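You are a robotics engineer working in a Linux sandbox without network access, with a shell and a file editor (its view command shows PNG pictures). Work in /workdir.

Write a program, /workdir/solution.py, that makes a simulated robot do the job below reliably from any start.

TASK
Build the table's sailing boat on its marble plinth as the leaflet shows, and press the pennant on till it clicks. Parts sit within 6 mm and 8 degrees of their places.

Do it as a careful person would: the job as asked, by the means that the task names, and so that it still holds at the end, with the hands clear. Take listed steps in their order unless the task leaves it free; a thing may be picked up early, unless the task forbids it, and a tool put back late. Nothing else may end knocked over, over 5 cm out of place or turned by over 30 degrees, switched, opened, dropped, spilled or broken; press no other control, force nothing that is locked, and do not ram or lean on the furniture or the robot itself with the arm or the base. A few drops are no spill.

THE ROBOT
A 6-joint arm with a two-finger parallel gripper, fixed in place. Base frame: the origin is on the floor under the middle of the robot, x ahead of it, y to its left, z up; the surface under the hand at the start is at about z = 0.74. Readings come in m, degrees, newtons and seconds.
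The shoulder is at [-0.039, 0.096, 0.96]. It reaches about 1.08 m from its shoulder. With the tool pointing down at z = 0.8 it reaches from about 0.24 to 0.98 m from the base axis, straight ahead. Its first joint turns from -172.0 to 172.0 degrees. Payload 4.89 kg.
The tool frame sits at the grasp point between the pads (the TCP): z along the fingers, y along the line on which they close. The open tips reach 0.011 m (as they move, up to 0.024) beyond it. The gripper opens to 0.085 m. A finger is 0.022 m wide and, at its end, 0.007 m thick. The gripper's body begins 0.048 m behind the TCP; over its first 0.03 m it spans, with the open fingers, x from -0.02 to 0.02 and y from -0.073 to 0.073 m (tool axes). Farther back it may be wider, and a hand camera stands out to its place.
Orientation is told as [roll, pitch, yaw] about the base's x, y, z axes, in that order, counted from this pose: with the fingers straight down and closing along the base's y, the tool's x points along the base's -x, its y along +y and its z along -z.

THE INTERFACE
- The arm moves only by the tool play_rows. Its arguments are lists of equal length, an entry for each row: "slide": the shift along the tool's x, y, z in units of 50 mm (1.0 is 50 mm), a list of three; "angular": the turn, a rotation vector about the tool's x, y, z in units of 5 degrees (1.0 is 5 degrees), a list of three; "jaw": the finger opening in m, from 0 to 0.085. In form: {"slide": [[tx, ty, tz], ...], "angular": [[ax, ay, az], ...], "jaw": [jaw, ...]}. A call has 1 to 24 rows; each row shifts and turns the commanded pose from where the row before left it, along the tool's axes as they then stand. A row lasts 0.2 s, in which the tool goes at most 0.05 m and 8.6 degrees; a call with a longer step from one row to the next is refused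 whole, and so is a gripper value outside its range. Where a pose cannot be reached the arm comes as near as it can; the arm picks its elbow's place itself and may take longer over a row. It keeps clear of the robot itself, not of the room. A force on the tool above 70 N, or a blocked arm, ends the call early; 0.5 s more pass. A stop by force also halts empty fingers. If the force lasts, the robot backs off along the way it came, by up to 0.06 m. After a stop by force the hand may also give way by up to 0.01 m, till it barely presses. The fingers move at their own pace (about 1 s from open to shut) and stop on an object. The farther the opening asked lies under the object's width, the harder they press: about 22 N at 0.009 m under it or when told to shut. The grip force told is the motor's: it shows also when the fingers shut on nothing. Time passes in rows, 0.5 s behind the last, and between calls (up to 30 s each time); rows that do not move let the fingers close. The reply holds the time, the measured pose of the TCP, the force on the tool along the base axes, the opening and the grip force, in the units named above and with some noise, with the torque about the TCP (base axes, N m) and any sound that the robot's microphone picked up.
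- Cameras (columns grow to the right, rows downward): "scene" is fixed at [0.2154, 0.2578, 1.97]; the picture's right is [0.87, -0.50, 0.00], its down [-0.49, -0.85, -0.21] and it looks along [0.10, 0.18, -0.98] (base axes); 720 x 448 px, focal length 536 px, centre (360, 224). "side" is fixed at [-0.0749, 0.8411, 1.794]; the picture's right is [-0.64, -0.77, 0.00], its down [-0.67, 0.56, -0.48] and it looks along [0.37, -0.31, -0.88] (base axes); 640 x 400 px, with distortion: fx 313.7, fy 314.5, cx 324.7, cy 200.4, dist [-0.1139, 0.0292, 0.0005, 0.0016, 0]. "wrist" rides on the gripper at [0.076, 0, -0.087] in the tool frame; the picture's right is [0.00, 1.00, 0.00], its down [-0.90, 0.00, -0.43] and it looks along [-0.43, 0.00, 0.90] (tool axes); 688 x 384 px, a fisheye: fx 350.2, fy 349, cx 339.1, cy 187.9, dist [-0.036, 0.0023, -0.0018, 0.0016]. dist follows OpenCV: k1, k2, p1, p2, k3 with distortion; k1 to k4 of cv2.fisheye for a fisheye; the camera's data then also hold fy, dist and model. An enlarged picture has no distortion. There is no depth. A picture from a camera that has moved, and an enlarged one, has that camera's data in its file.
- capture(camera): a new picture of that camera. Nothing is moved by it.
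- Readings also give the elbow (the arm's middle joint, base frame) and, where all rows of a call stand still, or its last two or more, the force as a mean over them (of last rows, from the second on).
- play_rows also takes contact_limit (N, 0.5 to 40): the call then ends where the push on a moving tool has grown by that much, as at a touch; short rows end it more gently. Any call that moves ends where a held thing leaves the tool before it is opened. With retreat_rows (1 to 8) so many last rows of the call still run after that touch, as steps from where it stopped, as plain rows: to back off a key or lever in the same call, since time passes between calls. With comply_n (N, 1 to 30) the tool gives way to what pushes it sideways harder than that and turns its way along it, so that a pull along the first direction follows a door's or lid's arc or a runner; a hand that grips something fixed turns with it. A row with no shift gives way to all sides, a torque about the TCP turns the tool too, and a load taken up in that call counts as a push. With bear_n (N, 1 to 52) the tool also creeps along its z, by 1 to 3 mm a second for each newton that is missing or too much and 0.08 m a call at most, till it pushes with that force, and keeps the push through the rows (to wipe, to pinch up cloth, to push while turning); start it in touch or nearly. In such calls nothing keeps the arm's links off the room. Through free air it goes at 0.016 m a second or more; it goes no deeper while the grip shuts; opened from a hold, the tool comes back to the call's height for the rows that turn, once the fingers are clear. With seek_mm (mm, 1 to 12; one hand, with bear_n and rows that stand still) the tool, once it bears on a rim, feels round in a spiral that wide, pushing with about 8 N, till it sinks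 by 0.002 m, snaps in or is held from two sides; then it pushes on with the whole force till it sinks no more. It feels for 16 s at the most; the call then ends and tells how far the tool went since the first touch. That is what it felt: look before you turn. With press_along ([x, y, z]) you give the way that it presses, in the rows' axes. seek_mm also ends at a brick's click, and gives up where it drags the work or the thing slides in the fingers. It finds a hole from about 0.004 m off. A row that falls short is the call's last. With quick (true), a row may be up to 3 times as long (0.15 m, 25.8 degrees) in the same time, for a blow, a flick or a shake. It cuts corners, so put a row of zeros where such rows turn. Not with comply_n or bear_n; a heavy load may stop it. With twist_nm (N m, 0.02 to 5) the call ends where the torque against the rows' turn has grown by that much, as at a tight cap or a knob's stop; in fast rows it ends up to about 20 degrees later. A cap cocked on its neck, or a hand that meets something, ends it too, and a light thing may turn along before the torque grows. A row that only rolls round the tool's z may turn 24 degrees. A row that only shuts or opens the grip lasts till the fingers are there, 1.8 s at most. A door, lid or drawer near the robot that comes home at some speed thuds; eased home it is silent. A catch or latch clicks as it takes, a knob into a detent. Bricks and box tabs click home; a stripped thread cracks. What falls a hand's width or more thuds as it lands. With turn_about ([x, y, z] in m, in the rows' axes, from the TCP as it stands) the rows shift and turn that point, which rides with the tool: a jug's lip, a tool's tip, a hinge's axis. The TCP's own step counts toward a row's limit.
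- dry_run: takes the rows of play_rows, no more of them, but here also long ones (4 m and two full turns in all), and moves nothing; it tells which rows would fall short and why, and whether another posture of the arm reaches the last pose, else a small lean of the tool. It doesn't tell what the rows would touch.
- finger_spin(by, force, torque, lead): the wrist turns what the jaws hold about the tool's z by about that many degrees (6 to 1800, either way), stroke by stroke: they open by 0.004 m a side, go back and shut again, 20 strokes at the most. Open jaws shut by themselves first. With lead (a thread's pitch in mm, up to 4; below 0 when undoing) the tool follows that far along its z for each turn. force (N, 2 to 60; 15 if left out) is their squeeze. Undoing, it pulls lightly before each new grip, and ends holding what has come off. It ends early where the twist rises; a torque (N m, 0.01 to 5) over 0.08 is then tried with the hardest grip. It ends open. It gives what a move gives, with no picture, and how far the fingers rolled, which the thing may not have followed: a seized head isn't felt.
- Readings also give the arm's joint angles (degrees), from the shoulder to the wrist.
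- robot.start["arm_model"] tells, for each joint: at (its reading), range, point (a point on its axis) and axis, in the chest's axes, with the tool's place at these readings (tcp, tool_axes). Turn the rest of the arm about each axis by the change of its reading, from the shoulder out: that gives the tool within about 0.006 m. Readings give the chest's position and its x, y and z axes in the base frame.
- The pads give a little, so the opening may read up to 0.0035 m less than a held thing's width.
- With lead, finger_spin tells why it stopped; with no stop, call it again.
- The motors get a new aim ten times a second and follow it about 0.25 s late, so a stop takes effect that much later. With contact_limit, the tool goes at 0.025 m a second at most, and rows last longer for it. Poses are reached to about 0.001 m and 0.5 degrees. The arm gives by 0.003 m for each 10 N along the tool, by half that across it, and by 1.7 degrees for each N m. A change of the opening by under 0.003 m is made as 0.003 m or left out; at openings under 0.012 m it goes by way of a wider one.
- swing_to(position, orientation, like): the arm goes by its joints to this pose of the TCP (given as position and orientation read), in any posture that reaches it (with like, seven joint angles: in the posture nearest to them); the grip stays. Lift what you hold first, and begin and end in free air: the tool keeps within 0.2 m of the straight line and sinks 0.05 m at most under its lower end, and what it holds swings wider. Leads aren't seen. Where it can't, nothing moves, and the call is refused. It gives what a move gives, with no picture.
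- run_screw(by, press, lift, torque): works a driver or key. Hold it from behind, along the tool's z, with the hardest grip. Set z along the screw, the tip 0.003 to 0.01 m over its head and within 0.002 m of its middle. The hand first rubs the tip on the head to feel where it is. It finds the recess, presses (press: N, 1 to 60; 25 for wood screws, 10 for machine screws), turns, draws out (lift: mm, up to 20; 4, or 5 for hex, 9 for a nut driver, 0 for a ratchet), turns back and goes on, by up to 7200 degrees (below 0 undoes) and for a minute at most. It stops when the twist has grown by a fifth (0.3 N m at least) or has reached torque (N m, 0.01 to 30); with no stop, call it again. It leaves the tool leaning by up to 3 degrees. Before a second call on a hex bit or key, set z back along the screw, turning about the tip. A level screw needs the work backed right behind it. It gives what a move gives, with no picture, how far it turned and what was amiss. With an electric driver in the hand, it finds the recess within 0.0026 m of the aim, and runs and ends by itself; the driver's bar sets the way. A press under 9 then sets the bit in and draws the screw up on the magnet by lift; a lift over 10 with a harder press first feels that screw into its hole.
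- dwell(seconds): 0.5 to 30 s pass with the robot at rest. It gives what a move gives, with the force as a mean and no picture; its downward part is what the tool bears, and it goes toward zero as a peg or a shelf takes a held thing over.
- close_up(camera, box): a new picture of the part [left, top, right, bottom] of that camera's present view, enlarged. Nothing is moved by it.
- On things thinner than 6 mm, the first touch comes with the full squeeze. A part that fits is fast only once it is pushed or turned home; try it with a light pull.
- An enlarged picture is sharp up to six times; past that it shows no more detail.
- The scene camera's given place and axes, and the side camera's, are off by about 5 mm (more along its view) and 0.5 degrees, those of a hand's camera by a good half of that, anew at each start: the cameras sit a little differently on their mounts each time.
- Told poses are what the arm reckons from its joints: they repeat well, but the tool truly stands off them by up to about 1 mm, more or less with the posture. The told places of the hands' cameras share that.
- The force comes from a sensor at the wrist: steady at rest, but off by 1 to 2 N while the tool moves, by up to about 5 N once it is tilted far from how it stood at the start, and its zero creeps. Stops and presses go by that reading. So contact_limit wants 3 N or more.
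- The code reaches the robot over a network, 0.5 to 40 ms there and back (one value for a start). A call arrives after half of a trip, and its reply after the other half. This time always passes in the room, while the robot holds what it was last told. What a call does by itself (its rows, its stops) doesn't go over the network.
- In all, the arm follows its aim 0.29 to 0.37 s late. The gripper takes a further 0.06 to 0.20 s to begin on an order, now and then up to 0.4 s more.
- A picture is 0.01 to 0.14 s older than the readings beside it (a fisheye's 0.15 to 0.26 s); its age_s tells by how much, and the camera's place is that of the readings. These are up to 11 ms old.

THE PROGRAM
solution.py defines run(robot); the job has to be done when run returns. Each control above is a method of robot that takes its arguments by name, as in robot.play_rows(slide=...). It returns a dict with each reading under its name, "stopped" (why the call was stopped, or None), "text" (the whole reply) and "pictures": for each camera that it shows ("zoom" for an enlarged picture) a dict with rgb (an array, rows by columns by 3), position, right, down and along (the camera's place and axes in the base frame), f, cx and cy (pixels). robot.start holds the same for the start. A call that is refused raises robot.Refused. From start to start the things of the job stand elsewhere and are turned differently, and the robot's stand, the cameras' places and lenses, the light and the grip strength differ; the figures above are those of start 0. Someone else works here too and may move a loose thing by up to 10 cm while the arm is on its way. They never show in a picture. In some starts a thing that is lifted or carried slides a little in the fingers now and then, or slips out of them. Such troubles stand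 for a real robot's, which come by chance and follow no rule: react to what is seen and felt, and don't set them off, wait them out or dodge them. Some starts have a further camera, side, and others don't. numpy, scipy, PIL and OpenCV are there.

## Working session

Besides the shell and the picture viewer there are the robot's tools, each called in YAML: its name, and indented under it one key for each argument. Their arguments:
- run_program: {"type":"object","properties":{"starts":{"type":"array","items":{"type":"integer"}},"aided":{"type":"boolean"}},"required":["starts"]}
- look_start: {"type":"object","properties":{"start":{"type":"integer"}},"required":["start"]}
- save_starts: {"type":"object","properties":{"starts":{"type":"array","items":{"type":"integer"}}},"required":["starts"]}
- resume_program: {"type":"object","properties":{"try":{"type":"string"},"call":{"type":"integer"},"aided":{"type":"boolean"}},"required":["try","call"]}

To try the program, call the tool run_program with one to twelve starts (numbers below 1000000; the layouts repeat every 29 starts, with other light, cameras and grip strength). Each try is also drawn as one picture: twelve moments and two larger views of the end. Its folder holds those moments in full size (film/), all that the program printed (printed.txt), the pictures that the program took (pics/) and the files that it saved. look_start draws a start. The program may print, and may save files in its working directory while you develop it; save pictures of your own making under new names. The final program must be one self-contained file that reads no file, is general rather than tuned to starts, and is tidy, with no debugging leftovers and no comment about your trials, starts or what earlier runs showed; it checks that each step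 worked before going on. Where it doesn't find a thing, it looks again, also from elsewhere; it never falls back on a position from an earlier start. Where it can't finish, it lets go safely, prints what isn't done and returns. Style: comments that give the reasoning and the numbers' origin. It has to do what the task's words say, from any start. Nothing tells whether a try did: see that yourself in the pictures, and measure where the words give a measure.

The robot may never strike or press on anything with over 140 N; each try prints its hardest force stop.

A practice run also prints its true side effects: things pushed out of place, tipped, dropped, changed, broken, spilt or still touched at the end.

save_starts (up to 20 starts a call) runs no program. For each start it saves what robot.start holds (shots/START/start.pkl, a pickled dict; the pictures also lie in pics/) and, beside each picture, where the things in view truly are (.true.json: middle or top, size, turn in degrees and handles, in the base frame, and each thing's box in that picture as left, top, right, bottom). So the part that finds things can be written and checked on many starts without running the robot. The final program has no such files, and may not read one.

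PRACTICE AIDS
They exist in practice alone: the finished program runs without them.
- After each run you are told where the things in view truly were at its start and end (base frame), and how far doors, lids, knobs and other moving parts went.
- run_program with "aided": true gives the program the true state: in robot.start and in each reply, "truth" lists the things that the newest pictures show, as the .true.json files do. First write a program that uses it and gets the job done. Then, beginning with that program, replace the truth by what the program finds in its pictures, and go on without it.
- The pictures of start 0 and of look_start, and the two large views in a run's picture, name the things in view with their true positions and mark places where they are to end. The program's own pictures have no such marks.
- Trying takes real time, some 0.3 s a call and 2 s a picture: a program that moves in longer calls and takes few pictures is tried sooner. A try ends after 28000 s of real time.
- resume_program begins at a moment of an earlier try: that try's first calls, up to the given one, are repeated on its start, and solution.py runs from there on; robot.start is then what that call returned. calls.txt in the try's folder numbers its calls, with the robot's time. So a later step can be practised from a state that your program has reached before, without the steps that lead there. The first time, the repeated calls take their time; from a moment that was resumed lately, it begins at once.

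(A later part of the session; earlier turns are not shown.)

```bash
cd /workdir; ls; wc -l src/*.py solution.py; tail -30 solution.py
```

```text
build.sh
corpus.pk
dev
lg.sh
log.txt
mont.py
pics
runs
shots
sm.sh
solution.py
src
src_016
start0
v
    26 src/00_head.py
    78 src/10_geometry.py
   140 src/20_shapes.py
   111 src/25_parts.py
    25 src/30_hand.py
    93 src/32_arm_model.py
   335 src/40_fit.py
   184 src/45_search.py
   160 src/50_room.py
   136 src/55_arm.py
   135 src/60_world.py
   310 src/65_holds.py
   202 src/70_eyes.py
   262 src/75_scout.py
   369 src/80_builder.py
  2698 solution.py
  5264 total
Builder.study=_st
_aim=Builder.take_aim
def _ta(s,d): return _aim(s,d) and s.arm.part not in LAY
Builder.take_aim=_ta
_go=Arm.go
def _g(s,room,target,opening=OPEN):
    if s.part in DROP:
        rng=_G.setdefault('rng',np.random.default_rng(int(abs(s.tool[0,3])*1e4)+len(DROP)))
        if rng.random()<.65:
            DROP.remove(s.part); rows=room.path(s.joints,joints_for(target),s.width,s.load)
            s.play(rows[:int(len(rows)*rng.random())+1]); _log('TEST DROP',s.part,s.tool[:3,3]*1000)
            s.grip(min(OPEN,s.width+.02)); s.grip(0); s.rest(); s.check_held()
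    return _go(s,room,target,opening)
Arm.go=_g
_run=run
def run(robot):
    if RESUME:
        places,cloth,wf,sc,tp,_G['call']=_pickle.loads(RESUME)
        def survey(s):
            s.world.cloth,s.eyes.wrist_fix,s.eyes.scene.camera,s.eyes.table_pixels=cloth,wf,sc,tp
            for n in ['leaflet','plinth',*SPARE_X,*STEPS]:
                if n in places: s.world.set(n,places[n])
        Builder.survey=survey
        for c in ('wrist','scene'):
            if c not in robot.start.get('pictures',{}): robot.start.setdefault('pictures',{})[c]=robot.capture(camera=c)['pictures'][c]; _G['call']+=1
    try: _run(_Robot(robot))
    except Exception: print(_tb.format_exc())
    _log('end cpu',_time.process_time(),'pics',_G['pic'])
DROP = []; LAY = ["jib","mizzen","main sail"]
RESUME = b'\x80\x04\x95Z\x0c\x00\x00\x00\x00\x00\x00(}\x94(\x8c\x07leaflet\x94\x8c\x16numpy._core.multiarray\x94\x8c\x0c_reconstruct\x94\x93\x94\x8c\x05numpy\x94\x8c\x07ndarray\x94\x93\x94K\x00\x85\x94C\x01b\x94\x87\x94R\x94(K\x01K\x04K\x04\x86\x94h\x05\x8c\x05dtype\x94\x93\x94\x8c\x02f8\x94\x89\x88\x87\x94R\x94(K\x03\x8c\x01<\x94NNNJ\xff\xff\xff\xffJ\xff\xff\xff\xffK\x00t\x94b\x89C\x80[-\xfc\xc9\xb5\x07\xb9\xbf\x1f\xe6\xb8\xd1\xbf\xd8\xef?\xe2\x13\x04\x18\xc2{\x81>\xa9\xf3>\x83s\xa4\xef?\xb0\xe5\xb8\xd1\xbf\xd8\xef\xbf\x144\xfc\xc9\xb5\x07\xb9\xbf\x94\x89\xff\xf5n\xbb\x89>r\x0f\xc7g\xf10\xd3\xbf\xfb\xdf\xa1\xab{Q\x8b>\xf0q\x90\xedw\xc4}\xbe\x0e\xff\xff\xff\xff\xff\xef?\x92\xa5\xfb9\x16\xae\xe7?\x00\x00\x00\x00\x00\x00\x00\x00\x00\x00\x00\x00\x00\x00\x00\x00\x00\x00\x00\x00\x00\x00\x00\x00\x00\x00\x00\x00\x00\x00\xf0?\x94t\x94b\x8c\x06plinth\x94h\x04h\x07K\x00\x85\x94h\t\x87\x94R\x94(K\x01K\x04K\x04\x86\x94h\x11\x89C\x80\xf9\x04\xf4FW7p\xbf\xa4\xa2\xaf\x8f\xef\xff\xef?\x0c\xe4\xd7\x8c\x9f\xcf\r?\xc8\xab\xc2\x88\x02^\xe3?\x8e\x05\xc2\x82\xef\xff\xef\xbf\xfd\xa6\xb1\xc9S7p\xbf\\$UJz\xbe-\xbft\xc6\'\xf2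;)\xd3\xbf\xfb\x14[U\xdd\xb6-\xbf\x8a\xb3\x94\x9d%H\x0e\xbf\x9f\xfdN\xf1\xff\xff\xef?$\xc3w\xbf(\xaf\xe7?\x00\x00\x00\x00\x00\x00\x00\x00\x00\x00\x00\x00\x00\x00\x00\x00\x00\x00\x00\x00\x00\x00\x00\x00\x00\x00\x00\x00\x00\x00\xf0?\x94t\x94b\x8c\nsail block\x94h\x04h\x07K\x00\x85\x94h\t\x87\x94R\x94(K\x01K\x04K\x04\x86\x94h\x11\x89C\x80To\x8d\xf0\x98\xfa\xcd?\xcafB\xce%\x1c\xef?\x00K\xbc\x91\xdeh\x14\xbf\xa5\x16\x04e\x19\xa8\xe2?Fc\xe5\xce%\x1c\xef\xbf\x02V\x19\xe3\x98\xfa\xcd?y*:\x08*q\x15\xbf\xde\xc2\xd9<K\x13q?\x80\x83Uq\xc5\x10\x10\xbf\xbc\xb5\xc7\xa7)\xdd\x18?Y\xaf\x93\xfc\xff\xff\xef?]\xb3{8\x1d\xae\xe7?\x00\x00\x00\x00\x00\x00\x00\x00\x00\x00\x00\x00\x00\x00\x00\x00\x00\x00\x00\x00\x00\x00\x00\x00\x00\x00\x00\x00\x00\x00\xf0?\x94t\x94b\x8c\x0efittings block\x94h\x04h\x07K\x00\x85\x94h\t\x87\x94R\x94(K\x01K\x04K\x04\x86\x94h\x11\x89C\x80\xce^\x98BHF\xa5\xbf~\xfc\xa3\xb1\xec\xf8\xef?B\xe7\x97.\x1e44\xbf\xef\xdf\xc1u?W\xe3?\xa4$\xdf\xa3\xec\xf8\xef\xbf\xa5\x90\x0b\x0eLF\xa5\xbfj\x8b6@O?8\xbf\xcf\xf7\x859o\xae\xe3\xbf\xbd]=#\xdc\x109\xbfh\xab\xda\xba\xb9-3?I"\xbe\xc1\xff\xff\xef?^s\xb7\x86\x9e\xab\xe7?\x00\x00\x00\x00\x00\x00\x00\x00\x00\x00\x00\x00\x00\x00\x00\x00\x00\x00\x00\x00\x00\x00\x00\x00\x00\x00\x00\x00\x00\x00\xf0?\x94t\x94b\x8c\x06mizzen\x94h\x04h\x07K\x00\x85\x94h\t\x87\x94R\x94(K\x01K\x04K\x04\x86\x94h\x11\x89C\x80\x1d \x80\xd1\x8d\x1e\xce?I\xe7\x89o\xc4\x19\xef?\xe0\xfc\xf8I\xc8\xdf|\xbf)\x80I\x06\xcd\x03\xe2?\xe8\x16\xa0M5\x18\xef\xbf/\xc1c\xc7\xa5!\xce?\xf7\x80!+\x7f\xd5\x93?u\xb3V\x9fd\xbc\xaf\xbf\x85\x1b\n@\xce\xf9\x94?\xd2\xb1\xaa`\x15\xc7b?\x11%~uB\xfe\xef? \xac\x16\xe7p\xa3\xe8?\x00\x00\x00\x00\x00\x00\x00\x00\x00\x00\x00\x00\x00\x00\x00\x00\x00\x00\x00\x00\x00\x00\x00\x00\x00\x00\x00\x00\x00\x00\xf0?\x94t\x94b\x8c\tmain sail\x94h\x04h\x07K\x00\x85\x94h\t\x87\x94R\x94(K\x01K\x04K\x04\x86\x94h\x11\x89C\x80\xe9w\xc89\x9a\x06\xce?\xf1\xab\xf0-\'\x1b\xef?J\x9b\xa3\xed\xcfl\x80\xbfK\x96\xa4\xa8k2\xe4?9\x9d$\xcdl\x15\xef\xbf8r\xbb\xc7\n\x0b\xce?\xbb\xad\n\x13\n\xe1\xa2?\xff\x87\xe9a\xf2A\xa7\xbf\xe8\xb2=\x9e\xc1P\xa3?O\xcb\x11\x1a_\'L\xbf\xf8\xa0\xcfX*\xfa\xef?\x07\xdd/\x99\xfc\x9f\xe8?\x00\x00\x00\x00\x00\x00\x00\x00\x00\x00\x00\x00\x00\x00\x00\x00\x00\x00\x00\x00\x00\x00\x00\x00\x00\x00\x00\x00\x00\x00\xf0?\x94t\x94b\x8c\x03jib\x94h\x04h\x07K\x00\x85\x94h\t\x87\x94R\x94(K\x01K\x04K\x04\x86\x94h\x11\x89C\x80\xab\xdf\x9d\x01\xcf\x13\xa6\xbf\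xc5\xa1\x7f\xdc_\xf8\xef?x\xb4\x1f\x92*)T?\xa8\x96\xbf\xf7\nh\xe4?\xd7\xb1Nf{\xf1\xef\xbf\xc3A\x9f\xd8\xaa\x15\xa6\xbf\x14a"\xb7\x88\xfd\xa4?\xf46\x90[\xac\xfd\xe4\xbft\x05;0}\xff\xa4?0\xa4\t7\'\xadA?\x13\xb3\xa6I\x1b\xf9\xef?\xb6\xbc|\xd8\x17\xa4\xe8?\x00\x00\x00\x00\x00\x00\x00\x00\x00\x00\x00\x00\x00\x00\x00\x00\x00\x00\x00\x00\x00\x00\x00\x00\x00\x00\x00\x00\x00\x00\xf0?\x94t\x94b\x8c\x07pennant\x94h\x04h\x07K\x00\x85\x94h\t\x87\x94R\x94(K\x01K\x04K\x04\x86\x94h\x11\x89C\x80\xca\xb0\xd91\xfe\xb3\xa4\xbf6\xdc\xd8x&\xf9\xef?\r\x9d\xf0T\t\xc3x\xbf\xbd\xc0p\x1c\x91$\xe2?\x8d\xc0\xc4\x92L\xf9\xef\xbf\x14D\x8c\x91\x81\xb3\xa4\xbf}\xa8\x80(\xdd\x18H?U\x10\xcdF\x8e\x8d\xe5\xbfY@\x93&N\x11@?*\xed \x15\x08\xddx?\xc2\xf3W\x1c\xd9\xff\xef?I\xce\x8e>2\xa1\xe8?\x00\x00\x00\x00\x00\x00\x00\x00\x00\x00\x00\x00\x00\x00\x00\x00\x00\x00\x00\x00\x00\x00\x00\x00\x00\x00\x00\x00\x00\x00\xf0?\x94t\x94b\x8c\x04hull\x94h\x04h\x07K\x00\x85\x94h\t\x87\x94R\x94(K\x01K\x04K\x04\x86\x94h\x11\x89C\x80\xb5C)\x97\xc2\xa0y\xbf\x91n\xd0\xb3\xd6\xff\xef?\n3&\x1dN\xd9?\xbf\xc0\xa4\xcc>rS\xe3?\xa4\xa2gJ\xd6\xff\xef\xbfwFFiZ\xa0y\xbf\xaf\x07o%\xc7\x15J?\xc1\x9f\xbe\xd1\xaf\xe0\xd3\xbf5\x16\xe4\x1d$\xfcI?\x10\x1f/kZ\x16@?)\xd3~\x16\xff\xff\xef?\xbdtq\x18@\x18\xea?\x00\x00\x00\x00\x00\x00\x00\x00\x00\x00\x00\x00\x00\x00\x00\x00\x00\x00\x00\x00\x00\x00\x00\x00\x00\x00\x00\x00\x00\x00\xf0?\x94t\x94b\x8c\x05cabin\x94h\x04h\x07K\x00\x85\x94h\t\x87\x94R\x94(K\x01K\x04K\x04\x86\x94h\x11\x89C\x80\x12\xfd>\x95\x99Ni\xbf\xc9!F\xbd\xec\xff\xef?\x98\xedWx\xf5Uh\xbfST \xc2\x17O\xe3?~#D\xb5\xf5\xff\xef\xbfb\x9e\xbfm\xd1Qi\xbf\x1b\xd1\x90`\xdf\xc7@\xbf\x11T\x08N\x93\xe9\xd4\xbf~vg\xc9\xda\x14A\xbf\x90\x1d\x16M\x9cRh?\x8a\x08\xadx\xf6\xff\xef?\xf0\xb2" \xfa\x1c\xea?\x00\x00\x00\x00\x00\x00\x00\x00\x00\x00\x00\x00\x00\x00\x00\x00\x00\x00\x00\x00\x00\x00\x00\x00\x00\x00\x00\x00\x00\x00\xf0?\x94t\x94b\x8c\x08lifebuoy\x94h\x04h\x07K\x00\x85\x94h\t\x87\x94R\x94(K\x01K\x04K\x04\x86\x94h\x11\x89C\x80\x01\xa6I\xcd\xb7\xaek\xbf\x06%\xa6\xc6\xd4\xff\xef?\xcc\x17\xe2nQ\\v\xbf\x1f\xa0\xa1CAK\xe3?\x1a.\xd8\xee\xf1\xff\xef\xbf\xcan\xfb\xf4\xc7\xbek\xbf\xf3\x10\xe1\xca\xa2\xd8V\xbf\x06{\xda\xb0\xfdM\xd8\xbfM\xb4\x1d\xc1\x10&W\xbf\xcb$\xdf\xb8VWv?W\xc6\x06\xb6\xde\xff\xef?\x1d\x07\x9d\x89*%\xea?\x00\x00\x00\x00\x00\x00\x00\x00\x00\x00\x00\x00\x00\x00\x00\x00\x00\x00\x00\x00\x00\x00\x00\x00\x00\x00\x00\x00\x00\x00\xf0?\x94t\x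94b\x8c\x05wheel\x94h\x04h\x07K\x00\x85\x94h\t\x87\x94R\x94(K\x01K\x04K\x04\x86\x94h\x11\x89C\x80\xc1\x1e\xc3c\x98\xa1s?\x80\x165\xc3\xe4\xff\xef?\x92\xc3\xd5N\x81f\\\xbfD\xa7\xad\xe5KW\xe3?\xf3\xd9\xcc\x87\xe4\xfc\xef\xbf\x05\xa2+\xdf\x08\xd1s?\xcb\xccQdI\xc3\x9b?\xa1s\x86\xf0\xe5\xff\xce\xbf\x9c\x0c\x12\x8fd\xc5\x9b?-\x10,\x87\xbaBZ?gdd\xee\xf9\xfc\xef?R\x1dO\x91\xc2\x1b\xea?\x00\x00\x00\x00\x00\x00\x00\x00\x00\x00\x00\x00\x00\x00\x00\x00\x00\x00\x00\x00\x00\x00\x00\x00\x00\x00\x00\x00\x00\x00\xf0?\x94t\x94b\x8c\x06rudder\x94h\x04h\x07K\x00\x85\x94h\t\x87\x94R\x94(K\x01K\x04K\x04\x86\x94h\x11\x89C\x80L\xd8\xad\x11y\x9aR\xbfx\x94\xcbV\xb0\xff\xef?\xad\x93Gl\xc4\xb2\x81?#!\xea\x89\x8fX\xe3?\x12=\x8d\xa0r\xfa\xef\xbfP\x93l\xdc\xb3\xccW\xbf\xa0Rc/*\xd5\xa2?)(>*4\x0e\xc5\xbf]\n\x18\x84\xa0\xd6\xa2?\x8f\xc5n\xab\xcc\x99\x81\xbf\x13G\xadz&\xfa\xef?\x87\xa0\xbf\x19\x0c\x1e\xea?\x00\x00\x00\x00\x00\x00\x00\x00\x00\x00\x00\x00\x00\x00\x00\x00\x00\x00\x00\x00\x00\x00\x00\x00\x00\x00\x00\x00\x00\x00\xf0?\x94t\x94buh\x04h\x07K\x00\x85\x94h\t\x87\x94R\x94(K\x01K\x18K\x02\x86\x94h\x0e\x8c\x02f4\x94\x89\x88\x87\x94R\x94(K\x03h\x12NNNJ\xff\xff\xff\xffJ\xff\xff\xff\xffK\x00t\x94b\x89C\xc0\xe1w\x92?\x89\xabs\xbf\x8d2\x8e?\x96\xc2s\xbf\xf6\xc7\x83?\x14\xb8s\xbf\x7f\xf5b?\x1e\x9ds\xbf\xfeW\x08?\xf4Is\xbf}\x92\xf6>\x8f<s\xbfc\xc1\xeb>\xb12s\xbf\x0c3\x9b>]9\x1c\xbf\xbd\xab\x8c>\xf6\xf5\xa5\xbe\x08\xcb\x8b>\xf1\x8c\x96\xbe`S\x8b>\x07\xa5\x85\xbec,\x8b>k) \xbeV\xd6\x8c>\x9e\x13\x82>M6\x8d>\x8fq\xa6>\x84\xaa\x8d>d%\xa8>}@\x92>l\xb6\xab>\x99\xac\xed>\x85\x11\xad>\'`\xf7>>\x1b\xad>\xfd\x9c{?O\xc4\xad>\x15I\x83?\x1bU\xad>\'\xc8\x83?\xa4\xfe\xac>\xf1Z\x95?\xc5\xaa)=\x9b;\x95?8Tn\xbf\xcc\x1b\x95?}\x88r\xbf\x94t\x94bh\x04h\x07K\x00\x85\x94h\t\x87\x94R\x94(K\x01K\x04K\x04\x86\x94h\x11\x89C\x80\x17\xab^\xa9\xfa\xff\xef?d\x8f\x1caC\x19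]\xbf\xca\x99\xf6\xe2\x1b\xcdV\xbf\x00Jf\xb7\x1bG\x0c\xbfH5\xd5\xe9h$]?f\xf1\xb8\xda\xf8\xff\xef?zi\xf1\xac\x16N_?1\xdaab<\xffd?\xc6<\xcc\r\xdb\xbeV?nQa]sX_\xbfK\x06\x19$\xfa\xff\xef?\x90\x08\xf07D.}?\x00\x00\x00\x00\x00\x00\x00\x00\x00\x00\x00\x00\x00\x00\x00\x00\x00\x00\x00\x00\x00\x00\x00\x00\x00\x00\x00\x00\x00\x00\xf0?\x94t\x94bh\x04h\x07K\x00\x85\x94h\t\x87\x94R\x94(K\x01K\x04K\x04\x86\x94h\x11\x89C\x80\xb19\xd1\x80\xd1\xf5\xda?%@\xa1bp\x81\xeb\xbf\xa1\xfduG\x8f\x84\xd2?0\x85\xdf\xceb\x92\xd6?:\xe68\xef\xab\x05\xed\xbf\xfb\x8d\x9d\\L\x87\xd9\xbf\xbb\xf7\x14\xcb\x94V\xc1?\xea\x9b\xe0\xab\xea\xfb\xdc\xbf}$\xb8w\r\xaaP\xbf\x82\x91\xd1`Lr\xd4\xbf\x96\xbe\xd6\x1f\xb0R\xee\xbf\xe8\x88\x8d\xa2\xdc\xe0\xfb?\x00\x00\x00\x00\x00\x00\x00\x00\x00\x00\x00\x00\x00\x00\x00\x00\x00\x00\x00\x00\x00\x00\x00\x00\x00\x00\x00\x00\x00\x00\xf0?\x94t\x94bh\x04h\x07K\x00\x85\x94h\t\x87\x94R\x94(K\x01K\x18K\x02\x86\x94h\x0e\x8c\x02i4\x94\x89\x88\x87\x94R\x94(K\x03h\x12NNNJ\xff\xff\xff\xffJ\xff\xff\xff\xffK\x00t\x94b\x89C\xc0\xbb\x02\x00\x00\x98\x00\x00\x00\xb8\x02\x00\x00\xa4\x00\x00\x00\xb0\x02\x00\x00\xc2\x00\x00\x00\xa1\x02\x00\x00\xfa\x00\x00\x00v\x02\x00\x00\x9a\x01\x00\x00o\x02\x00\x00\xb4\x01\x00\x00l\x02\x00\x00\xbf\x01\x00\x00\xa6\x01\x00\x00\xbf\x01\x00\x00\x19\x01\x00\x00\x8a\x01\x00\x00\x0b\x01\x00\x00\x84\x01\x00\x00\xfc\x00\x00\x00}\x01\x00\x00\xce\x00\x00\x00f\x01\x00\x00\'\x00\x00\x00\x10\x01\x00\x00\x0c\x00\x00\x00\x02\x01\x00\x00\x0b\x00\x00\x00\x01\x01\x00\x00\x0b\x00\x00\x00\xfc\x00\x00\x00<\x00\x00\x00\xb6\x00\x00\x00A\x00\x00\x00\xaf\x00\x00\x00\xb5\x00\x00\x00\r\x00\x00\x00\xbe\x00\x00\x00\x01\x00\x00\x00\xbf\x00\x00\x00\x00\x00\x00\x00=\x01\x00\x00\x00\x00\x00\x00\xb4\x02\x00\x00\x8d\x00\x00\x00\xbb\x02\x00\x00\x90\x00\x00\x00\x94t\x94bMl\x01t\x94.'
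```

resume_program:
  try: "028_start35"
  call: 364
  aided: true

```text
start 35: the program ran to its end; ended at 1262 s after 397 calls; force stops 0; side effects: none; picture: runs/029_start35/film.png
truly, at the start (base frame, m): boat hull middle [0.805, -0.164, 0.771], turned 91.0 degrees; blue cabin middle [0.489, -0.467, 0.75], turned -62.0 degrees; red lifebuoy middle [0.73, 0.065, 0.745], turned 98.0 degrees; steering wheel middle [0.714, -0.207, 0.748], turned -179.0 degrees; boat rudder middle [0.743, -0.477, 0.746], turned 20.0 degrees; blue mizzen sail middle [0.556, -0.032, 0.816], turned -76.0 degrees; orange jib sail middle [0.64, -0.625, 0.83], turned -92.0 degrees; white main sail middle [0.619, 0.004, 0.846], turned -76.0 degrees; red pennant middle [0.569, -0.656, 0.781], turned -92.0 degrees; sail block middle [0.583, 0.004, 0.755], turned -76.0 degrees
truly, at the end (base frame, m): boat hull middle [0.605, -0.31, 0.801], turned -90.0 degrees; blue cabin middle [0.606, -0.303, 0.826], turned -90.0 degrees; red lifebuoy middle [0.605, -0.381, 0.822], turned -179.0 degrees; steering wheel middle [0.605, -0.24, 0.825], turned -89.0 degrees; boat rudder middle [0.604, -0.146, 0.81], turned -90.0 degrees; blue mizzen sail middle [0.604, -0.179, 0.861], turned -90.0 degrees; orange jib sail middle [0.605, -0.391, 0.876], turned -90.0 degrees; white main sail middle [0.605, -0.275, 0.892], turned -90.0 degrees; red pennant middle [0.606, -0.301, 0.991], turned -90.0 degrees
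The boat is built, and its pennant has clicked.
```

```bash
cd /workdir; cat sm.sh; ./sm.sh 029_start35 | cut -c1-220 | head -120
```

```text
#!/bin/bash
# sm.sh run... : short story of a run
for r in "$@"; do echo "=== $r"; grep -a "Trying again\|Looking again\|Not done\|is built\|-> False\|heard\|relocate\|lay_down\|study$\|shove\|Traceback\|Error\|LONG\|find \|stays\|TEST DROP\|leant" $(ls runs/$r/log.txt 2>/dev/null || echo runs/$r/printed.txt) | grep -av "^\[ *[0-9]* *[0-9]*\]  find " | sed 's/stopped in row \([0-9]*\): the force on the tool changed.*/TOUCH \1/; s/; the commanded pose.*//' | cut -c1-140 | uniq -c | sed 's/^ *1 //'; done
=== 029_start35
[386   650]  lay_down
[516   842]  lay_down
[547   901]  take_aim -> False
[547   901]  study
[589   971]  take_aim -> False
[589   971]  lay_down
[620  1031]  take_aim -> False
[620  1031]  study
[627  1046]  take_aim -> False
[627  1046]  study
[727  1210]  . 2  [ 606.  -318.4 1026.4] F [-0.6, 0.5, 16.8] w 0.0 heard: snap
The boat is built, and its pennant has clicked.
```

View /workdir/runs/029_start35/film.png

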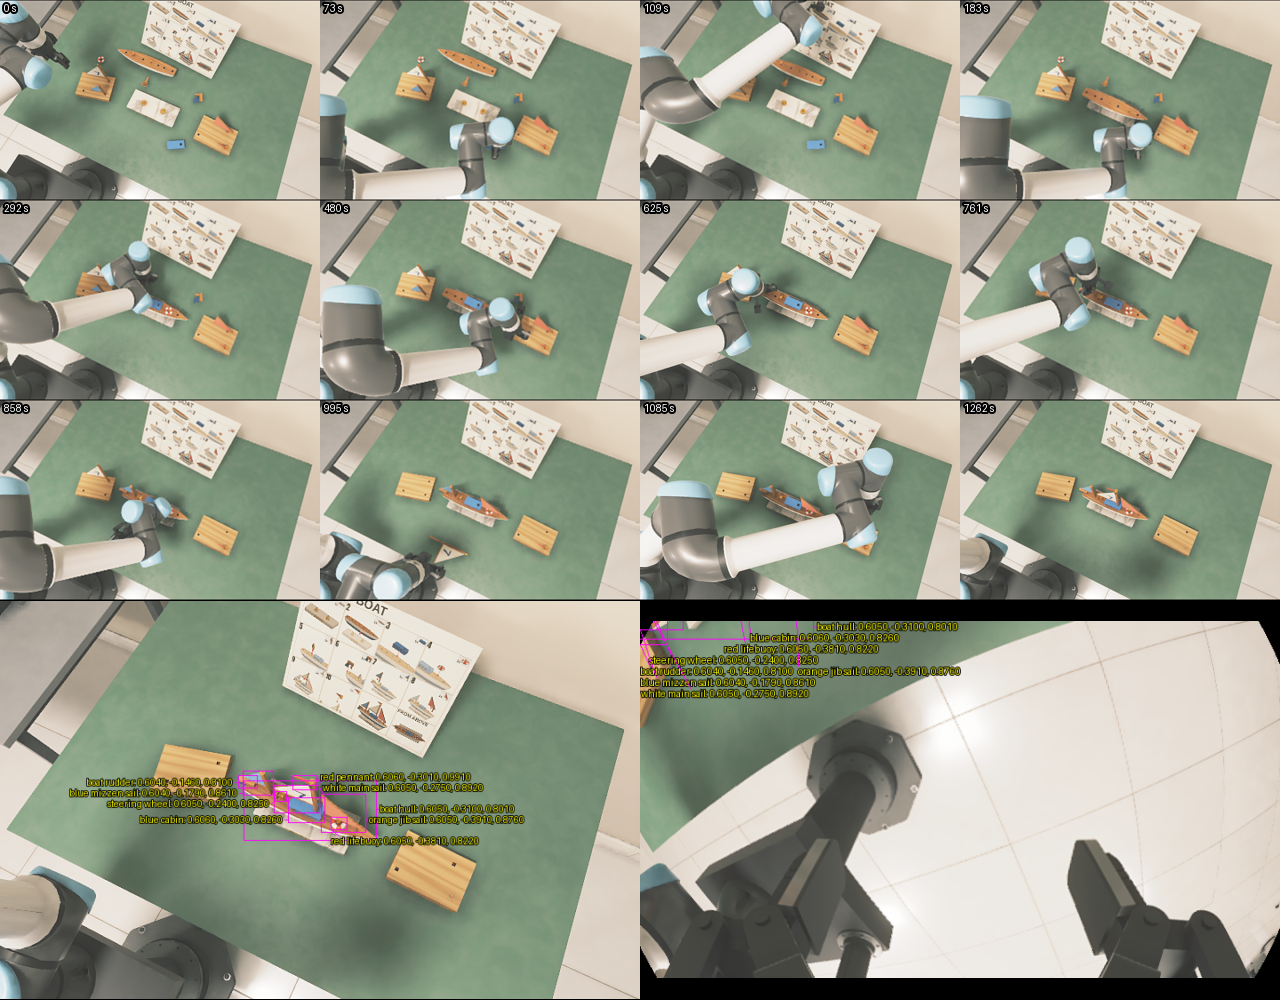

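```bash
cd /workdir; cat src/00_head.py src/10_geometry.py src/20_shapes.py src/25_parts.py src/30_hand.py
```

```text
"""Builds the sailing boat on its plinth in the leaflet's order, and presses the pennant home.

Each thing on the table has a small painted model. The scene camera tells roughly where the things
lie. The hand's camera, calibrated on the plinth, then fits the models' outlines to about half a
millimetre, which the tenons need: they have 0.3 mm of play on each side and a 0.9 mm chamfer.

Every step of the leaflet goes the same way:
  1. Choose a hold that has room both where the part lies and where it has to go. If there is
     none, the part is set down on the way and taken anew, or first pushed out of its corner.
  2. Look at the part once more, grip it and weigh it.
  3. Look at the held part and its hole or peg in one picture, and lower it by feel.
  4. Let go, and measure how it sits. A part that has slipped or been moved is looked for again.
"""

import copy
from collections import namedtuple
from functools import cached_property, lru_cache
from heapq import heappop, heappush
from itertools import chain, islice, product

import cv2
import numpy as np
from scipy.ndimage import gaussian_filter1d
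from scipy.spatial import ConvexHull, cKDTree
from scipy.spatial.transform import Rotation

# --------------------------------------------------------------------------- geometry
# Poses are 4 x 4 matrices, lengths are metres, and angles are degrees.

UP = np.array([0.0, 0.0, 1.0])


def pose(position=(0, 0, 0), rotation=None):
    result = np.eye(4)
    result[:3, 3] = position
    if rotation is not None:
        result[:3, :3] = rotation
    return result


def turn(axis, degrees):
    """A pure rotation about "x", "y", "z" or a unit vector."""
    if isinstance(axis, str):
        axis = np.eye(3)["xyz".index(axis)]
    return pose(rotation=cv2.Rodrigues(np.radians(degrees) * np.asarray(axis, float))[0])


def nudge(step):
    """The pose for six numbers: a shift and a rotation vector in radians."""
    return pose(step[:3], cv2.Rodrigues(np.array(step[3:6], float))[0])


def as_step(transform):
    """The inverse of nudge."""
    return np.r_[transform[:3, 3], Rotation.from_matrix(transform[:3, :3]).as_rotvec()]


def inverse(transform):
    back = transform[:3, :3].T
    return pose(-back @ transform[:3, 3], back)


def apply(transform, points):
    return np.asarray(points, float) @ transform[:3, :3].T + transform[:3, 3]


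def shifted(transform, shift):
    """The same pose, moved along the base axes."""
    return pose(transform[:3, 3] + shift, transform[:3, :3])


def unit(vectors):
    vectors = np.asarray(vectors, float)
    return vectors / np.maximum(np.linalg.norm(vectors, axis=-1, keepdims=True), 1e-12)


def angle_between(first, second):
    return float(np.degrees(np.arccos(np.clip(unit(first) @ unit(second), -1, 1))))


def tipping(start, end):
    """The least rotation that takes one direction to another."""
    axis = np.cross(start, end)
    return turn(unit(axis) if np.linalg.norm(axis) > 1e-9 else "x", angle_between(start, end))


def difference(first, second):
    """The distance and the angle between two poses."""
    cosine = (np.trace(first[:3, :3].T @ second[:3, :3]) - 1) / 2
    return (float(np.linalg.norm(first[:3, 3] - second[:3, 3])),
            float(np.degrees(np.arccos(np.clip(cosine, -1, 1)))))


def between(first, second, share):
    """The pose that lies the given share of the straight way from one pose to another."""
    swing = as_step(inverse(first) @ second)[3:] * share
    return pose(first[:3, 3] * (1 - share) + second[:3, 3] * share,
                first[:3, :3] @ cv2.Rodrigues(swing)[0])


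def heading(transform):
    return float(np.degrees(np.arctan2(transform[1, 0], transform[0, 0])))


# --------------------------------------------------------------------------- shapes
# Every thing is a union of painted convex solids, given by their corners in millimetres.

# The paints' median colours in pictures that are balanced so that the cloth has its colour.
PAINTS = {
    "table": (112, 150, 118), "wood": (181, 148, 94), "pine": (199, 177, 112),
    "brass": (174, 143, 76), "hole": (57, 62, 57), "blue": (102, 160, 185),
    "navy": (84, 115, 125), "red": (175, 103, 80), "orange": (180, 115, 84),
    "white": (238, 249, 214), "marble": (213, 223, 187), "hand": (44, 50, 46),
}
PAINT = {name: index for index, name in enumerate(PAINTS)}


def box(x, y, z):
    return np.array([(a, b, c) for a in x for b in y for c in z], float)


def rounded_box(x, y, z, radius):
    """A box whose edges are rounded, with three facets to the quarter circle."""
    core = box(*[(low + radius, high - radius) for low, high in (x, y, z)])
    side, slant = radius, radius * np.sqrt(0.5)
    bumps = np.array([(side, 0, 0), (0, side, 0), (0, 0, side), (slant, slant, 0),
                      (slant, 0, slant), (0, slant, slant)])
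    outward = np.sign(core - core.mean(0))
    return (core[:, None] + outward[:, None] * bumps).reshape(-1, 3)


def lathe(profile, x=0.0, sides=20):
    """An upright round solid at the given x, from (z, radius) pairs."""
    angles = np.arange(sides) * 2 * np.pi / sides
    return np.array([(x + r * np.cos(a), r * np.sin(a), z) for z, r in profile for a in angles])


def rod(start, end, radius, sides=12):
    start, end = np.array(start, float), np.array(end, float)
    along = unit(end - start)
    first = unit(np.cross(along, (0.3, 1.0, 0.0) if abs(along[1]) < 0.9 else (1.0, 0.0, 0.0)))
    angles = np.arange(sides)[:, None] * 2 * np.pi / sides
    ring = radius * (np.cos(angles) * first + np.sin(angles) * np.cross(along, first))
    return np.vstack([start + ring, end + ring])


def plate(outline, thickness):
    """A flat piece in the boat's middle plane, from (x, z) corners."""
    return np.array([(x, y, z) for x, z in outline for y in (-thickness / 2, thickness / 2)])


def ring_pieces(radius, tube, count, sides=12):
    """A torus round z, as convex pieces."""
    around = np.arange(sides) * 2 * np.pi / sides
    reach, height = radius + tube * np.cos(around), tube * np.sin(around)
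    cuts = [np.c_[reach * np.cos(a), reach * np.sin(a), height]
            for a in np.arange(count + 1) * 2 * np.pi / count]
    return [np.vstack(pair) for pair in zip(cuts, cuts[1:])]


def square_hole(x, y, z, width):
    """The mouth of a hole, as a dark patch that stands a hair above the surface."""
    return box((x - width / 2, x + width / 2), (y - width / 2, y + width / 2), (z + 0.01, z + 0.04))


class Shape:
    """Painted convex solids, with what is needed to cast rays and to draw outlines."""

    def __init__(self, solids):
        corners, planes, edges, self.first_plane = [], [], [], []
        corner_count = plane_count = 0
        for number, (points, _) in enumerate(solids):
            hull = ConvexHull(points / 1000)
            _, kept, face = np.unique(np.round(hull.equations, 5) + 0.0, axis=0,
                                      return_index=True, return_inverse=True)
            face = face.ravel() + plane_count
            for one, triangle in enumerate(hull.simplices):
                for opposite, other in enumerate(hull.neighbors[one]):
                    if face[one] < face[other]:
                        ends = np.delete(triangle, opposite) + corner_count
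                        edges.append((*ends, face[one], face[other], number))
            self.first_plane.append(plane_count)
            corners.append(hull.points)
            planes.append(hull.equations[kept])
            corner_count += len(points)
            plane_count += len(kept)
        self.solids = corners
        self.first_corner = np.cumsum([0] + [len(points) for points in corners[:-1]])
        self.corners = np.vstack(corners)
        self.planes = np.vstack(planes)
        self.edges = np.array(edges)
        self.paints = np.array([PAINT[paint] for _, paint in solids])
        self.low, self.high = self.corners.min(0), self.corners.max(0)
        self.middle = (self.low + self.high) / 2
        self.radius = float(np.linalg.norm(self.corners - self.middle, axis=1).max())

    def cast(self, origin, rays):
        """For unit rays in the shape's frame: how far each goes, and which solid it meets."""
        reach, solid = np.full(len(rays), np.inf), np.zeros(len(rays), int)
        to_middle = self.middle - origin
        near = np.flatnonzero(to_middle @ to_middle - (rays @ to_middle) ** 2 < self.radius ** 2)
        gap = -(self.planes[:, :3] @ origin + self.planes[:, 3])
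        for begin in range(0, len(near), 2000):
            chosen = near[begin:begin + 2000]
            slope = rays[chosen] @ self.planes[:, :3].T
            slope[slope == 0] = 1e-12
            meets = gap / slope
            enter = np.maximum.reduceat(np.where(slope < 0, meets, -np.inf), self.first_plane, 1)
            leave = np.minimum.reduceat(np.where(slope > 0, meets, np.inf), self.first_plane, 1)
            enter[(enter >= leave) | (enter < 0)] = np.inf
            reach[chosen], solid[chosen] = enter.min(1), enter.argmin(1)
        return reach, solid

    def rim(self, eye):
        """The edges that bound each solid as seen from a point in the shape's frame."""
        facing = self.planes[:, :3] @ eye + self.planes[:, 3] > 0
        return self.edges[facing[self.edges[:, 2]] != facing[self.edges[:, 3]]]

    def resting(self, down):
        """The pose on z = 0 in which the given direction of the shape points down."""
        rotation = tipping(down, -UP)
        x, y, _ = apply(rotation, self.middle)
        return shifted(rotation, (-x, -y, -apply(rotation, self.corners)[:, 2].min()))

    @cached_property
    def cloud(self):
        """Points on the outside, about 3 mm apart (more on large things), for clearances."""
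        return self.surface(max(0.003, self.radius / 35))

    @cached_property
    def fine_cloud(self):
        return self.surface(max(0.001, self.radius / 130))

    def surface(self, spacing):
        found = []
        for points in self.solids:
            for a, b, c in points[ConvexHull(points).simplices]:
                steps = int(np.linalg.norm([b - a, c - a, c - b], axis=1).max() / spacing) + 1
                i, j = np.triu_indices(steps + 1)
                found.append(a + np.outer(i, b - a) / steps + np.outer(j - i, c - a) / steps)
        found = np.vstack(found)
        return found[np.unique(np.round(found / spacing), axis=0, return_index=True)[1]]


# --------------------------------------------------------------------------- the kit
# All sizes were measured in close-ups of the hand's camera. A part's frame has x toward the bow
# and z up; its origin lies on the axis of its tenon or hole, at the level that it is seated on.

TABLE = 0.74
HOLE = 8.6                # square holes; the 8 mm tenons have chamfers of 0.9 mm
TENON = 22.0              # how deep a tenon goes in
DECK_HOLES = {"rudder": -145, "mizzen": -100, "wheel": -68, "main sail": 16, "jib": 112}
SPARE_X = {"sail block": -50, "fittings block": -71}      # each block has one empty hole
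DECK_HALF_WIDTHS = (20.0, 22.6, 24.7, 26.45, 27.75, 28.6, 29.0, 29.05, 28.8, 28.2, 27.05, 25.2,
                    22.5, 18.95, 14.4, 8.8, 2.0)          # every 20 mm from stern to bow


def tenon(top):
    return np.vstack([box((-4, 4), (-4, 4), (top, 1.5 - TENON)),
                      box((-3.1, 3.1), (-3.1, 3.1), (-TENON,))]), "wood"


def plinth_solids():
    solids = [(rounded_box((-120, 120), (-50, 50), (0, 20), 1.5), "marble"),
              (box((-35, 35), (-50.4, -50), (3, 17)), "brass")]         # the name plate
    for x, radius in ((-50, 5.5), (50, 4.0)):       # the thick peg is the one toward the stern
        solids += [(lathe([(20, 13), (30, 13)], x), "brass"),
                   (lathe([(30, radius), (43, radius), (46, radius - 1.85)], x), "brass")]
    return solids


def hull_solids():
    def waterline(z, length, width):
        return np.array([(x * length, side * half * width, z) for side in (-1, 1)
                         for x, half in zip(range(-160, 161, 20), DECK_HALF_WIDTHS)])
    lines = [waterline(0, 1, 1), waterline(-0.3, 1, 1), waterline(-26.4, 0.93, 0.94),
             waterline(-46, 0.75, 0.63)]
    solids = [(np.vstack(lines[k:k + 2]), paint)
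              for k, paint in enumerate(("wood", "white", "navy"))]
    solids += [(square_hole(x, 0, 0, HOLE), "hole") for x in DECK_HOLES.values()]
    return solids + [(lathe([(0, 4), (8.5, 4), (12, 2.3)], -28), "brass"),      # the cabin's peg
                     (lathe([(0, 6), (12.5, 6), (16, 4)], 70), "brass")]        # the bollard


def wheel_solids():
    hub = np.array([-8.0, 0.0, 23.5])
    solids = [tenon(0), (rounded_box((-6, 6), (-6, 6), (0, 27.4), 0.9), "brass")]
    solids += [(piece[:, [2, 0, 1]] + hub, "wood") for piece in ring_pieces(12.55, 1.83, 16, 8)]
    for angle in np.arange(4) * np.pi / 4:
        spoke = 17 * np.array([0, np.cos(angle), np.sin(angle)])
        solids.append((rod(hub - spoke, hub + spoke, 1.13, 6), "wood"))
    return solids


def mast_solids(foot, top, boom, tack, clew, head, paint):
    """A round mast on a square tenon, with a boom (x, z, radius) and a triangular sail."""
    boom_end, boom_z, boom_radius = boom
    return [tenon(foot), (lathe([(foot, 5.47), (top, 5.47)]), "wood"),
            (rod((-4.5, 0, boom_z), (boom_end, 0, boom_z), boom_radius), "wood"),
            (plate([(-5.2, tack), (clew, tack), (-5.2, head)], 2.5), paint)]


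def block_solids(spare_x):
    return [(box((-85, 85), (-60, 60), (0, 30)), "pine"),
            (square_hole(spare_x, -35, 30, HOLE), "hole")]


SOLIDS = {
    "plinth": plinth_solids(),
    "hull": hull_solids(),
    "cabin": [(box((-62, 16), (-18, 18), (0, 20)), "blue")]
    + [(square_hole(x, 0, z, 10.3), "hole") for x, z in ((0, 20), (0, -0.05), (-44, -0.05))],
    "lifebuoy": [(piece + (0, 0, 5.3), "white" if k // 3 % 2 else "red")
                 for k, piece in enumerate(ring_pieces(12.75, 5.3, 24, 14))],
    "wheel": wheel_solids(),
    "rudder": [tenon(-0.4), (rounded_box((-34, 8), (-6, 6), (-0.4, 15), 1.4), "wood"),
               (plate([(-20, -0.4), (-34, -0.4), (-45.9, -28), (-20, -28)], 4.2), "navy")],
    "mizzen": mast_solids(22.8, 115.0, (-63.9, 34.0, 2.9), 37.3, -60.4, 110.3, "blue"),
    "jib": [tenon(28), (rod((20.5, 0, 24.3), (-78.2, 0, 141.7), 2.07), "wood"),
            (plate([(18.6, 24.4), (-73.8, 28.1), (-77.9, 140.5)], 2.4), "orange")],
    "main sail": mast_solids(41.1, 165.0, (-99.9, 50.1, 2.9), 53.4, -96.6, 160.7, "white")
    + [(lathe([(165, 3.2), (176.3, 3.2), (178, 2.1)]), "brass")],
    "pennant": [(lathe([(0, 7.5), (18.7, 7.5), (22, 5.45)]), "brass"),
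                (plate([(-7, 3.2), (-7, 19.6), (-41, 11.85)], 2.0), "red")],
    "sail block": block_solids(SPARE_X["sail block"]),
    "fittings block": block_solids(SPARE_X["fittings block"])
    + [(lathe([(30, 3), (38.5, 3), (40, 2.1)], 60) - (0, 35, 0), "pine")],      # the pennant's pin
    "leaflet": [(np.vstack([box((-210, 210), (-97, 50), (0,)), box((-210, 210), (53,), (265,)),
                            box((-130, 130), (97,), (0,))]), "white")],
}
SHAPES = {name: Shape(solids) for name, solids in SOLIDS.items()}


def both_sides(x, y, z):
    return [(x, y, z), (x, -y, z)]


# The ways in which a thing can lie, as its direction that then points down: the faces of its
# convex hull that have the centre of mass over them. The most usual one comes first.
BOTTOM, TOP = (0, 0, -1), (0, 0, 1)
DOWN_SIDES = {
    "hull": [BOTTOM, *both_sides(0.02, 0.91, -0.41), *both_sides(0.03, 1, -0.07)],
    "cabin": [BOTTOM, TOP, *both_sides(0, 1, 0)],
    "wheel": [(1, 0, 0), (-0.985, 0, -0.17), *both_sides(0.66, 0.75, 0),
              *both_sides(0.14, 0.96, -0.25)],
    "rudder": [*both_sides(0, 1, 0), (0.25, 0, -0.97), TOP, (0.98, 0, -0.18)],
    "mizzen": both_sides(-0.04, 1, 0),
    "jib": both_sides(-0.027, 1, 0),
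    "main sail": both_sides(-0.026, 1, 0),
    "pennant": [BOTTOM, TOP, *both_sides(-0.156, 0.988, 0)],
}
RESTS = {name: [shape.resting(side) for side in DOWN_SIDES.get(name, [BOTTOM])]
         for name, shape in SHAPES.items()}


# --------------------------------------------------------------------------- the hand and the arm

def finger_reach(jaw):
    """How far the tips stand beyond the TCP. They swing on links, from 0.011 m when open to
    0.024 m when shut, and an arc of radius 0.057 m passes through these two figures."""
    sine = jaw / 2 / 0.057 - 0.096
    return 0.024 - 0.057 * (1 - np.sqrt(1 - sine ** 2))


@lru_cache(maxsize=None)
def hand_shape(jaw_mm):
    """The hand as its camera sees it, a little too large, to mask what it hides."""
    half, tip = jaw_mm / 2, finger_reach(jaw_mm / 1000) * 1000
    solids = [box((-39, 39), (-40, 40), (-140, -62))]
    finger = [box((-12.5, 12.5), (half - 0.5, half + 9), (tip - 40, tip + 1.5)),
              np.vstack([box((-15, 15), (half + 4, half + 14), (tip - 20,)),
                         box((-16, 16), (half - 2, half + 32), (tip - 58, tip - 40))]),
              np.vstack([box((-21, 21), (half - 2, half + 14), (tip - 46, tip - 34)),
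                         box((-21, 21), (4, 22), (-85, -70))]),
              np.vstack([box((-15, 15), (half + 15, half + 33), (tip - 58, tip - 42)),
                         box((-15, 15), (30, 70), (-100, -80))])]
    solids += [points * (1, side, 1) for side in (-1, 1) for points in finger]
    return Shape([(points, "hand") for points in solids])
```

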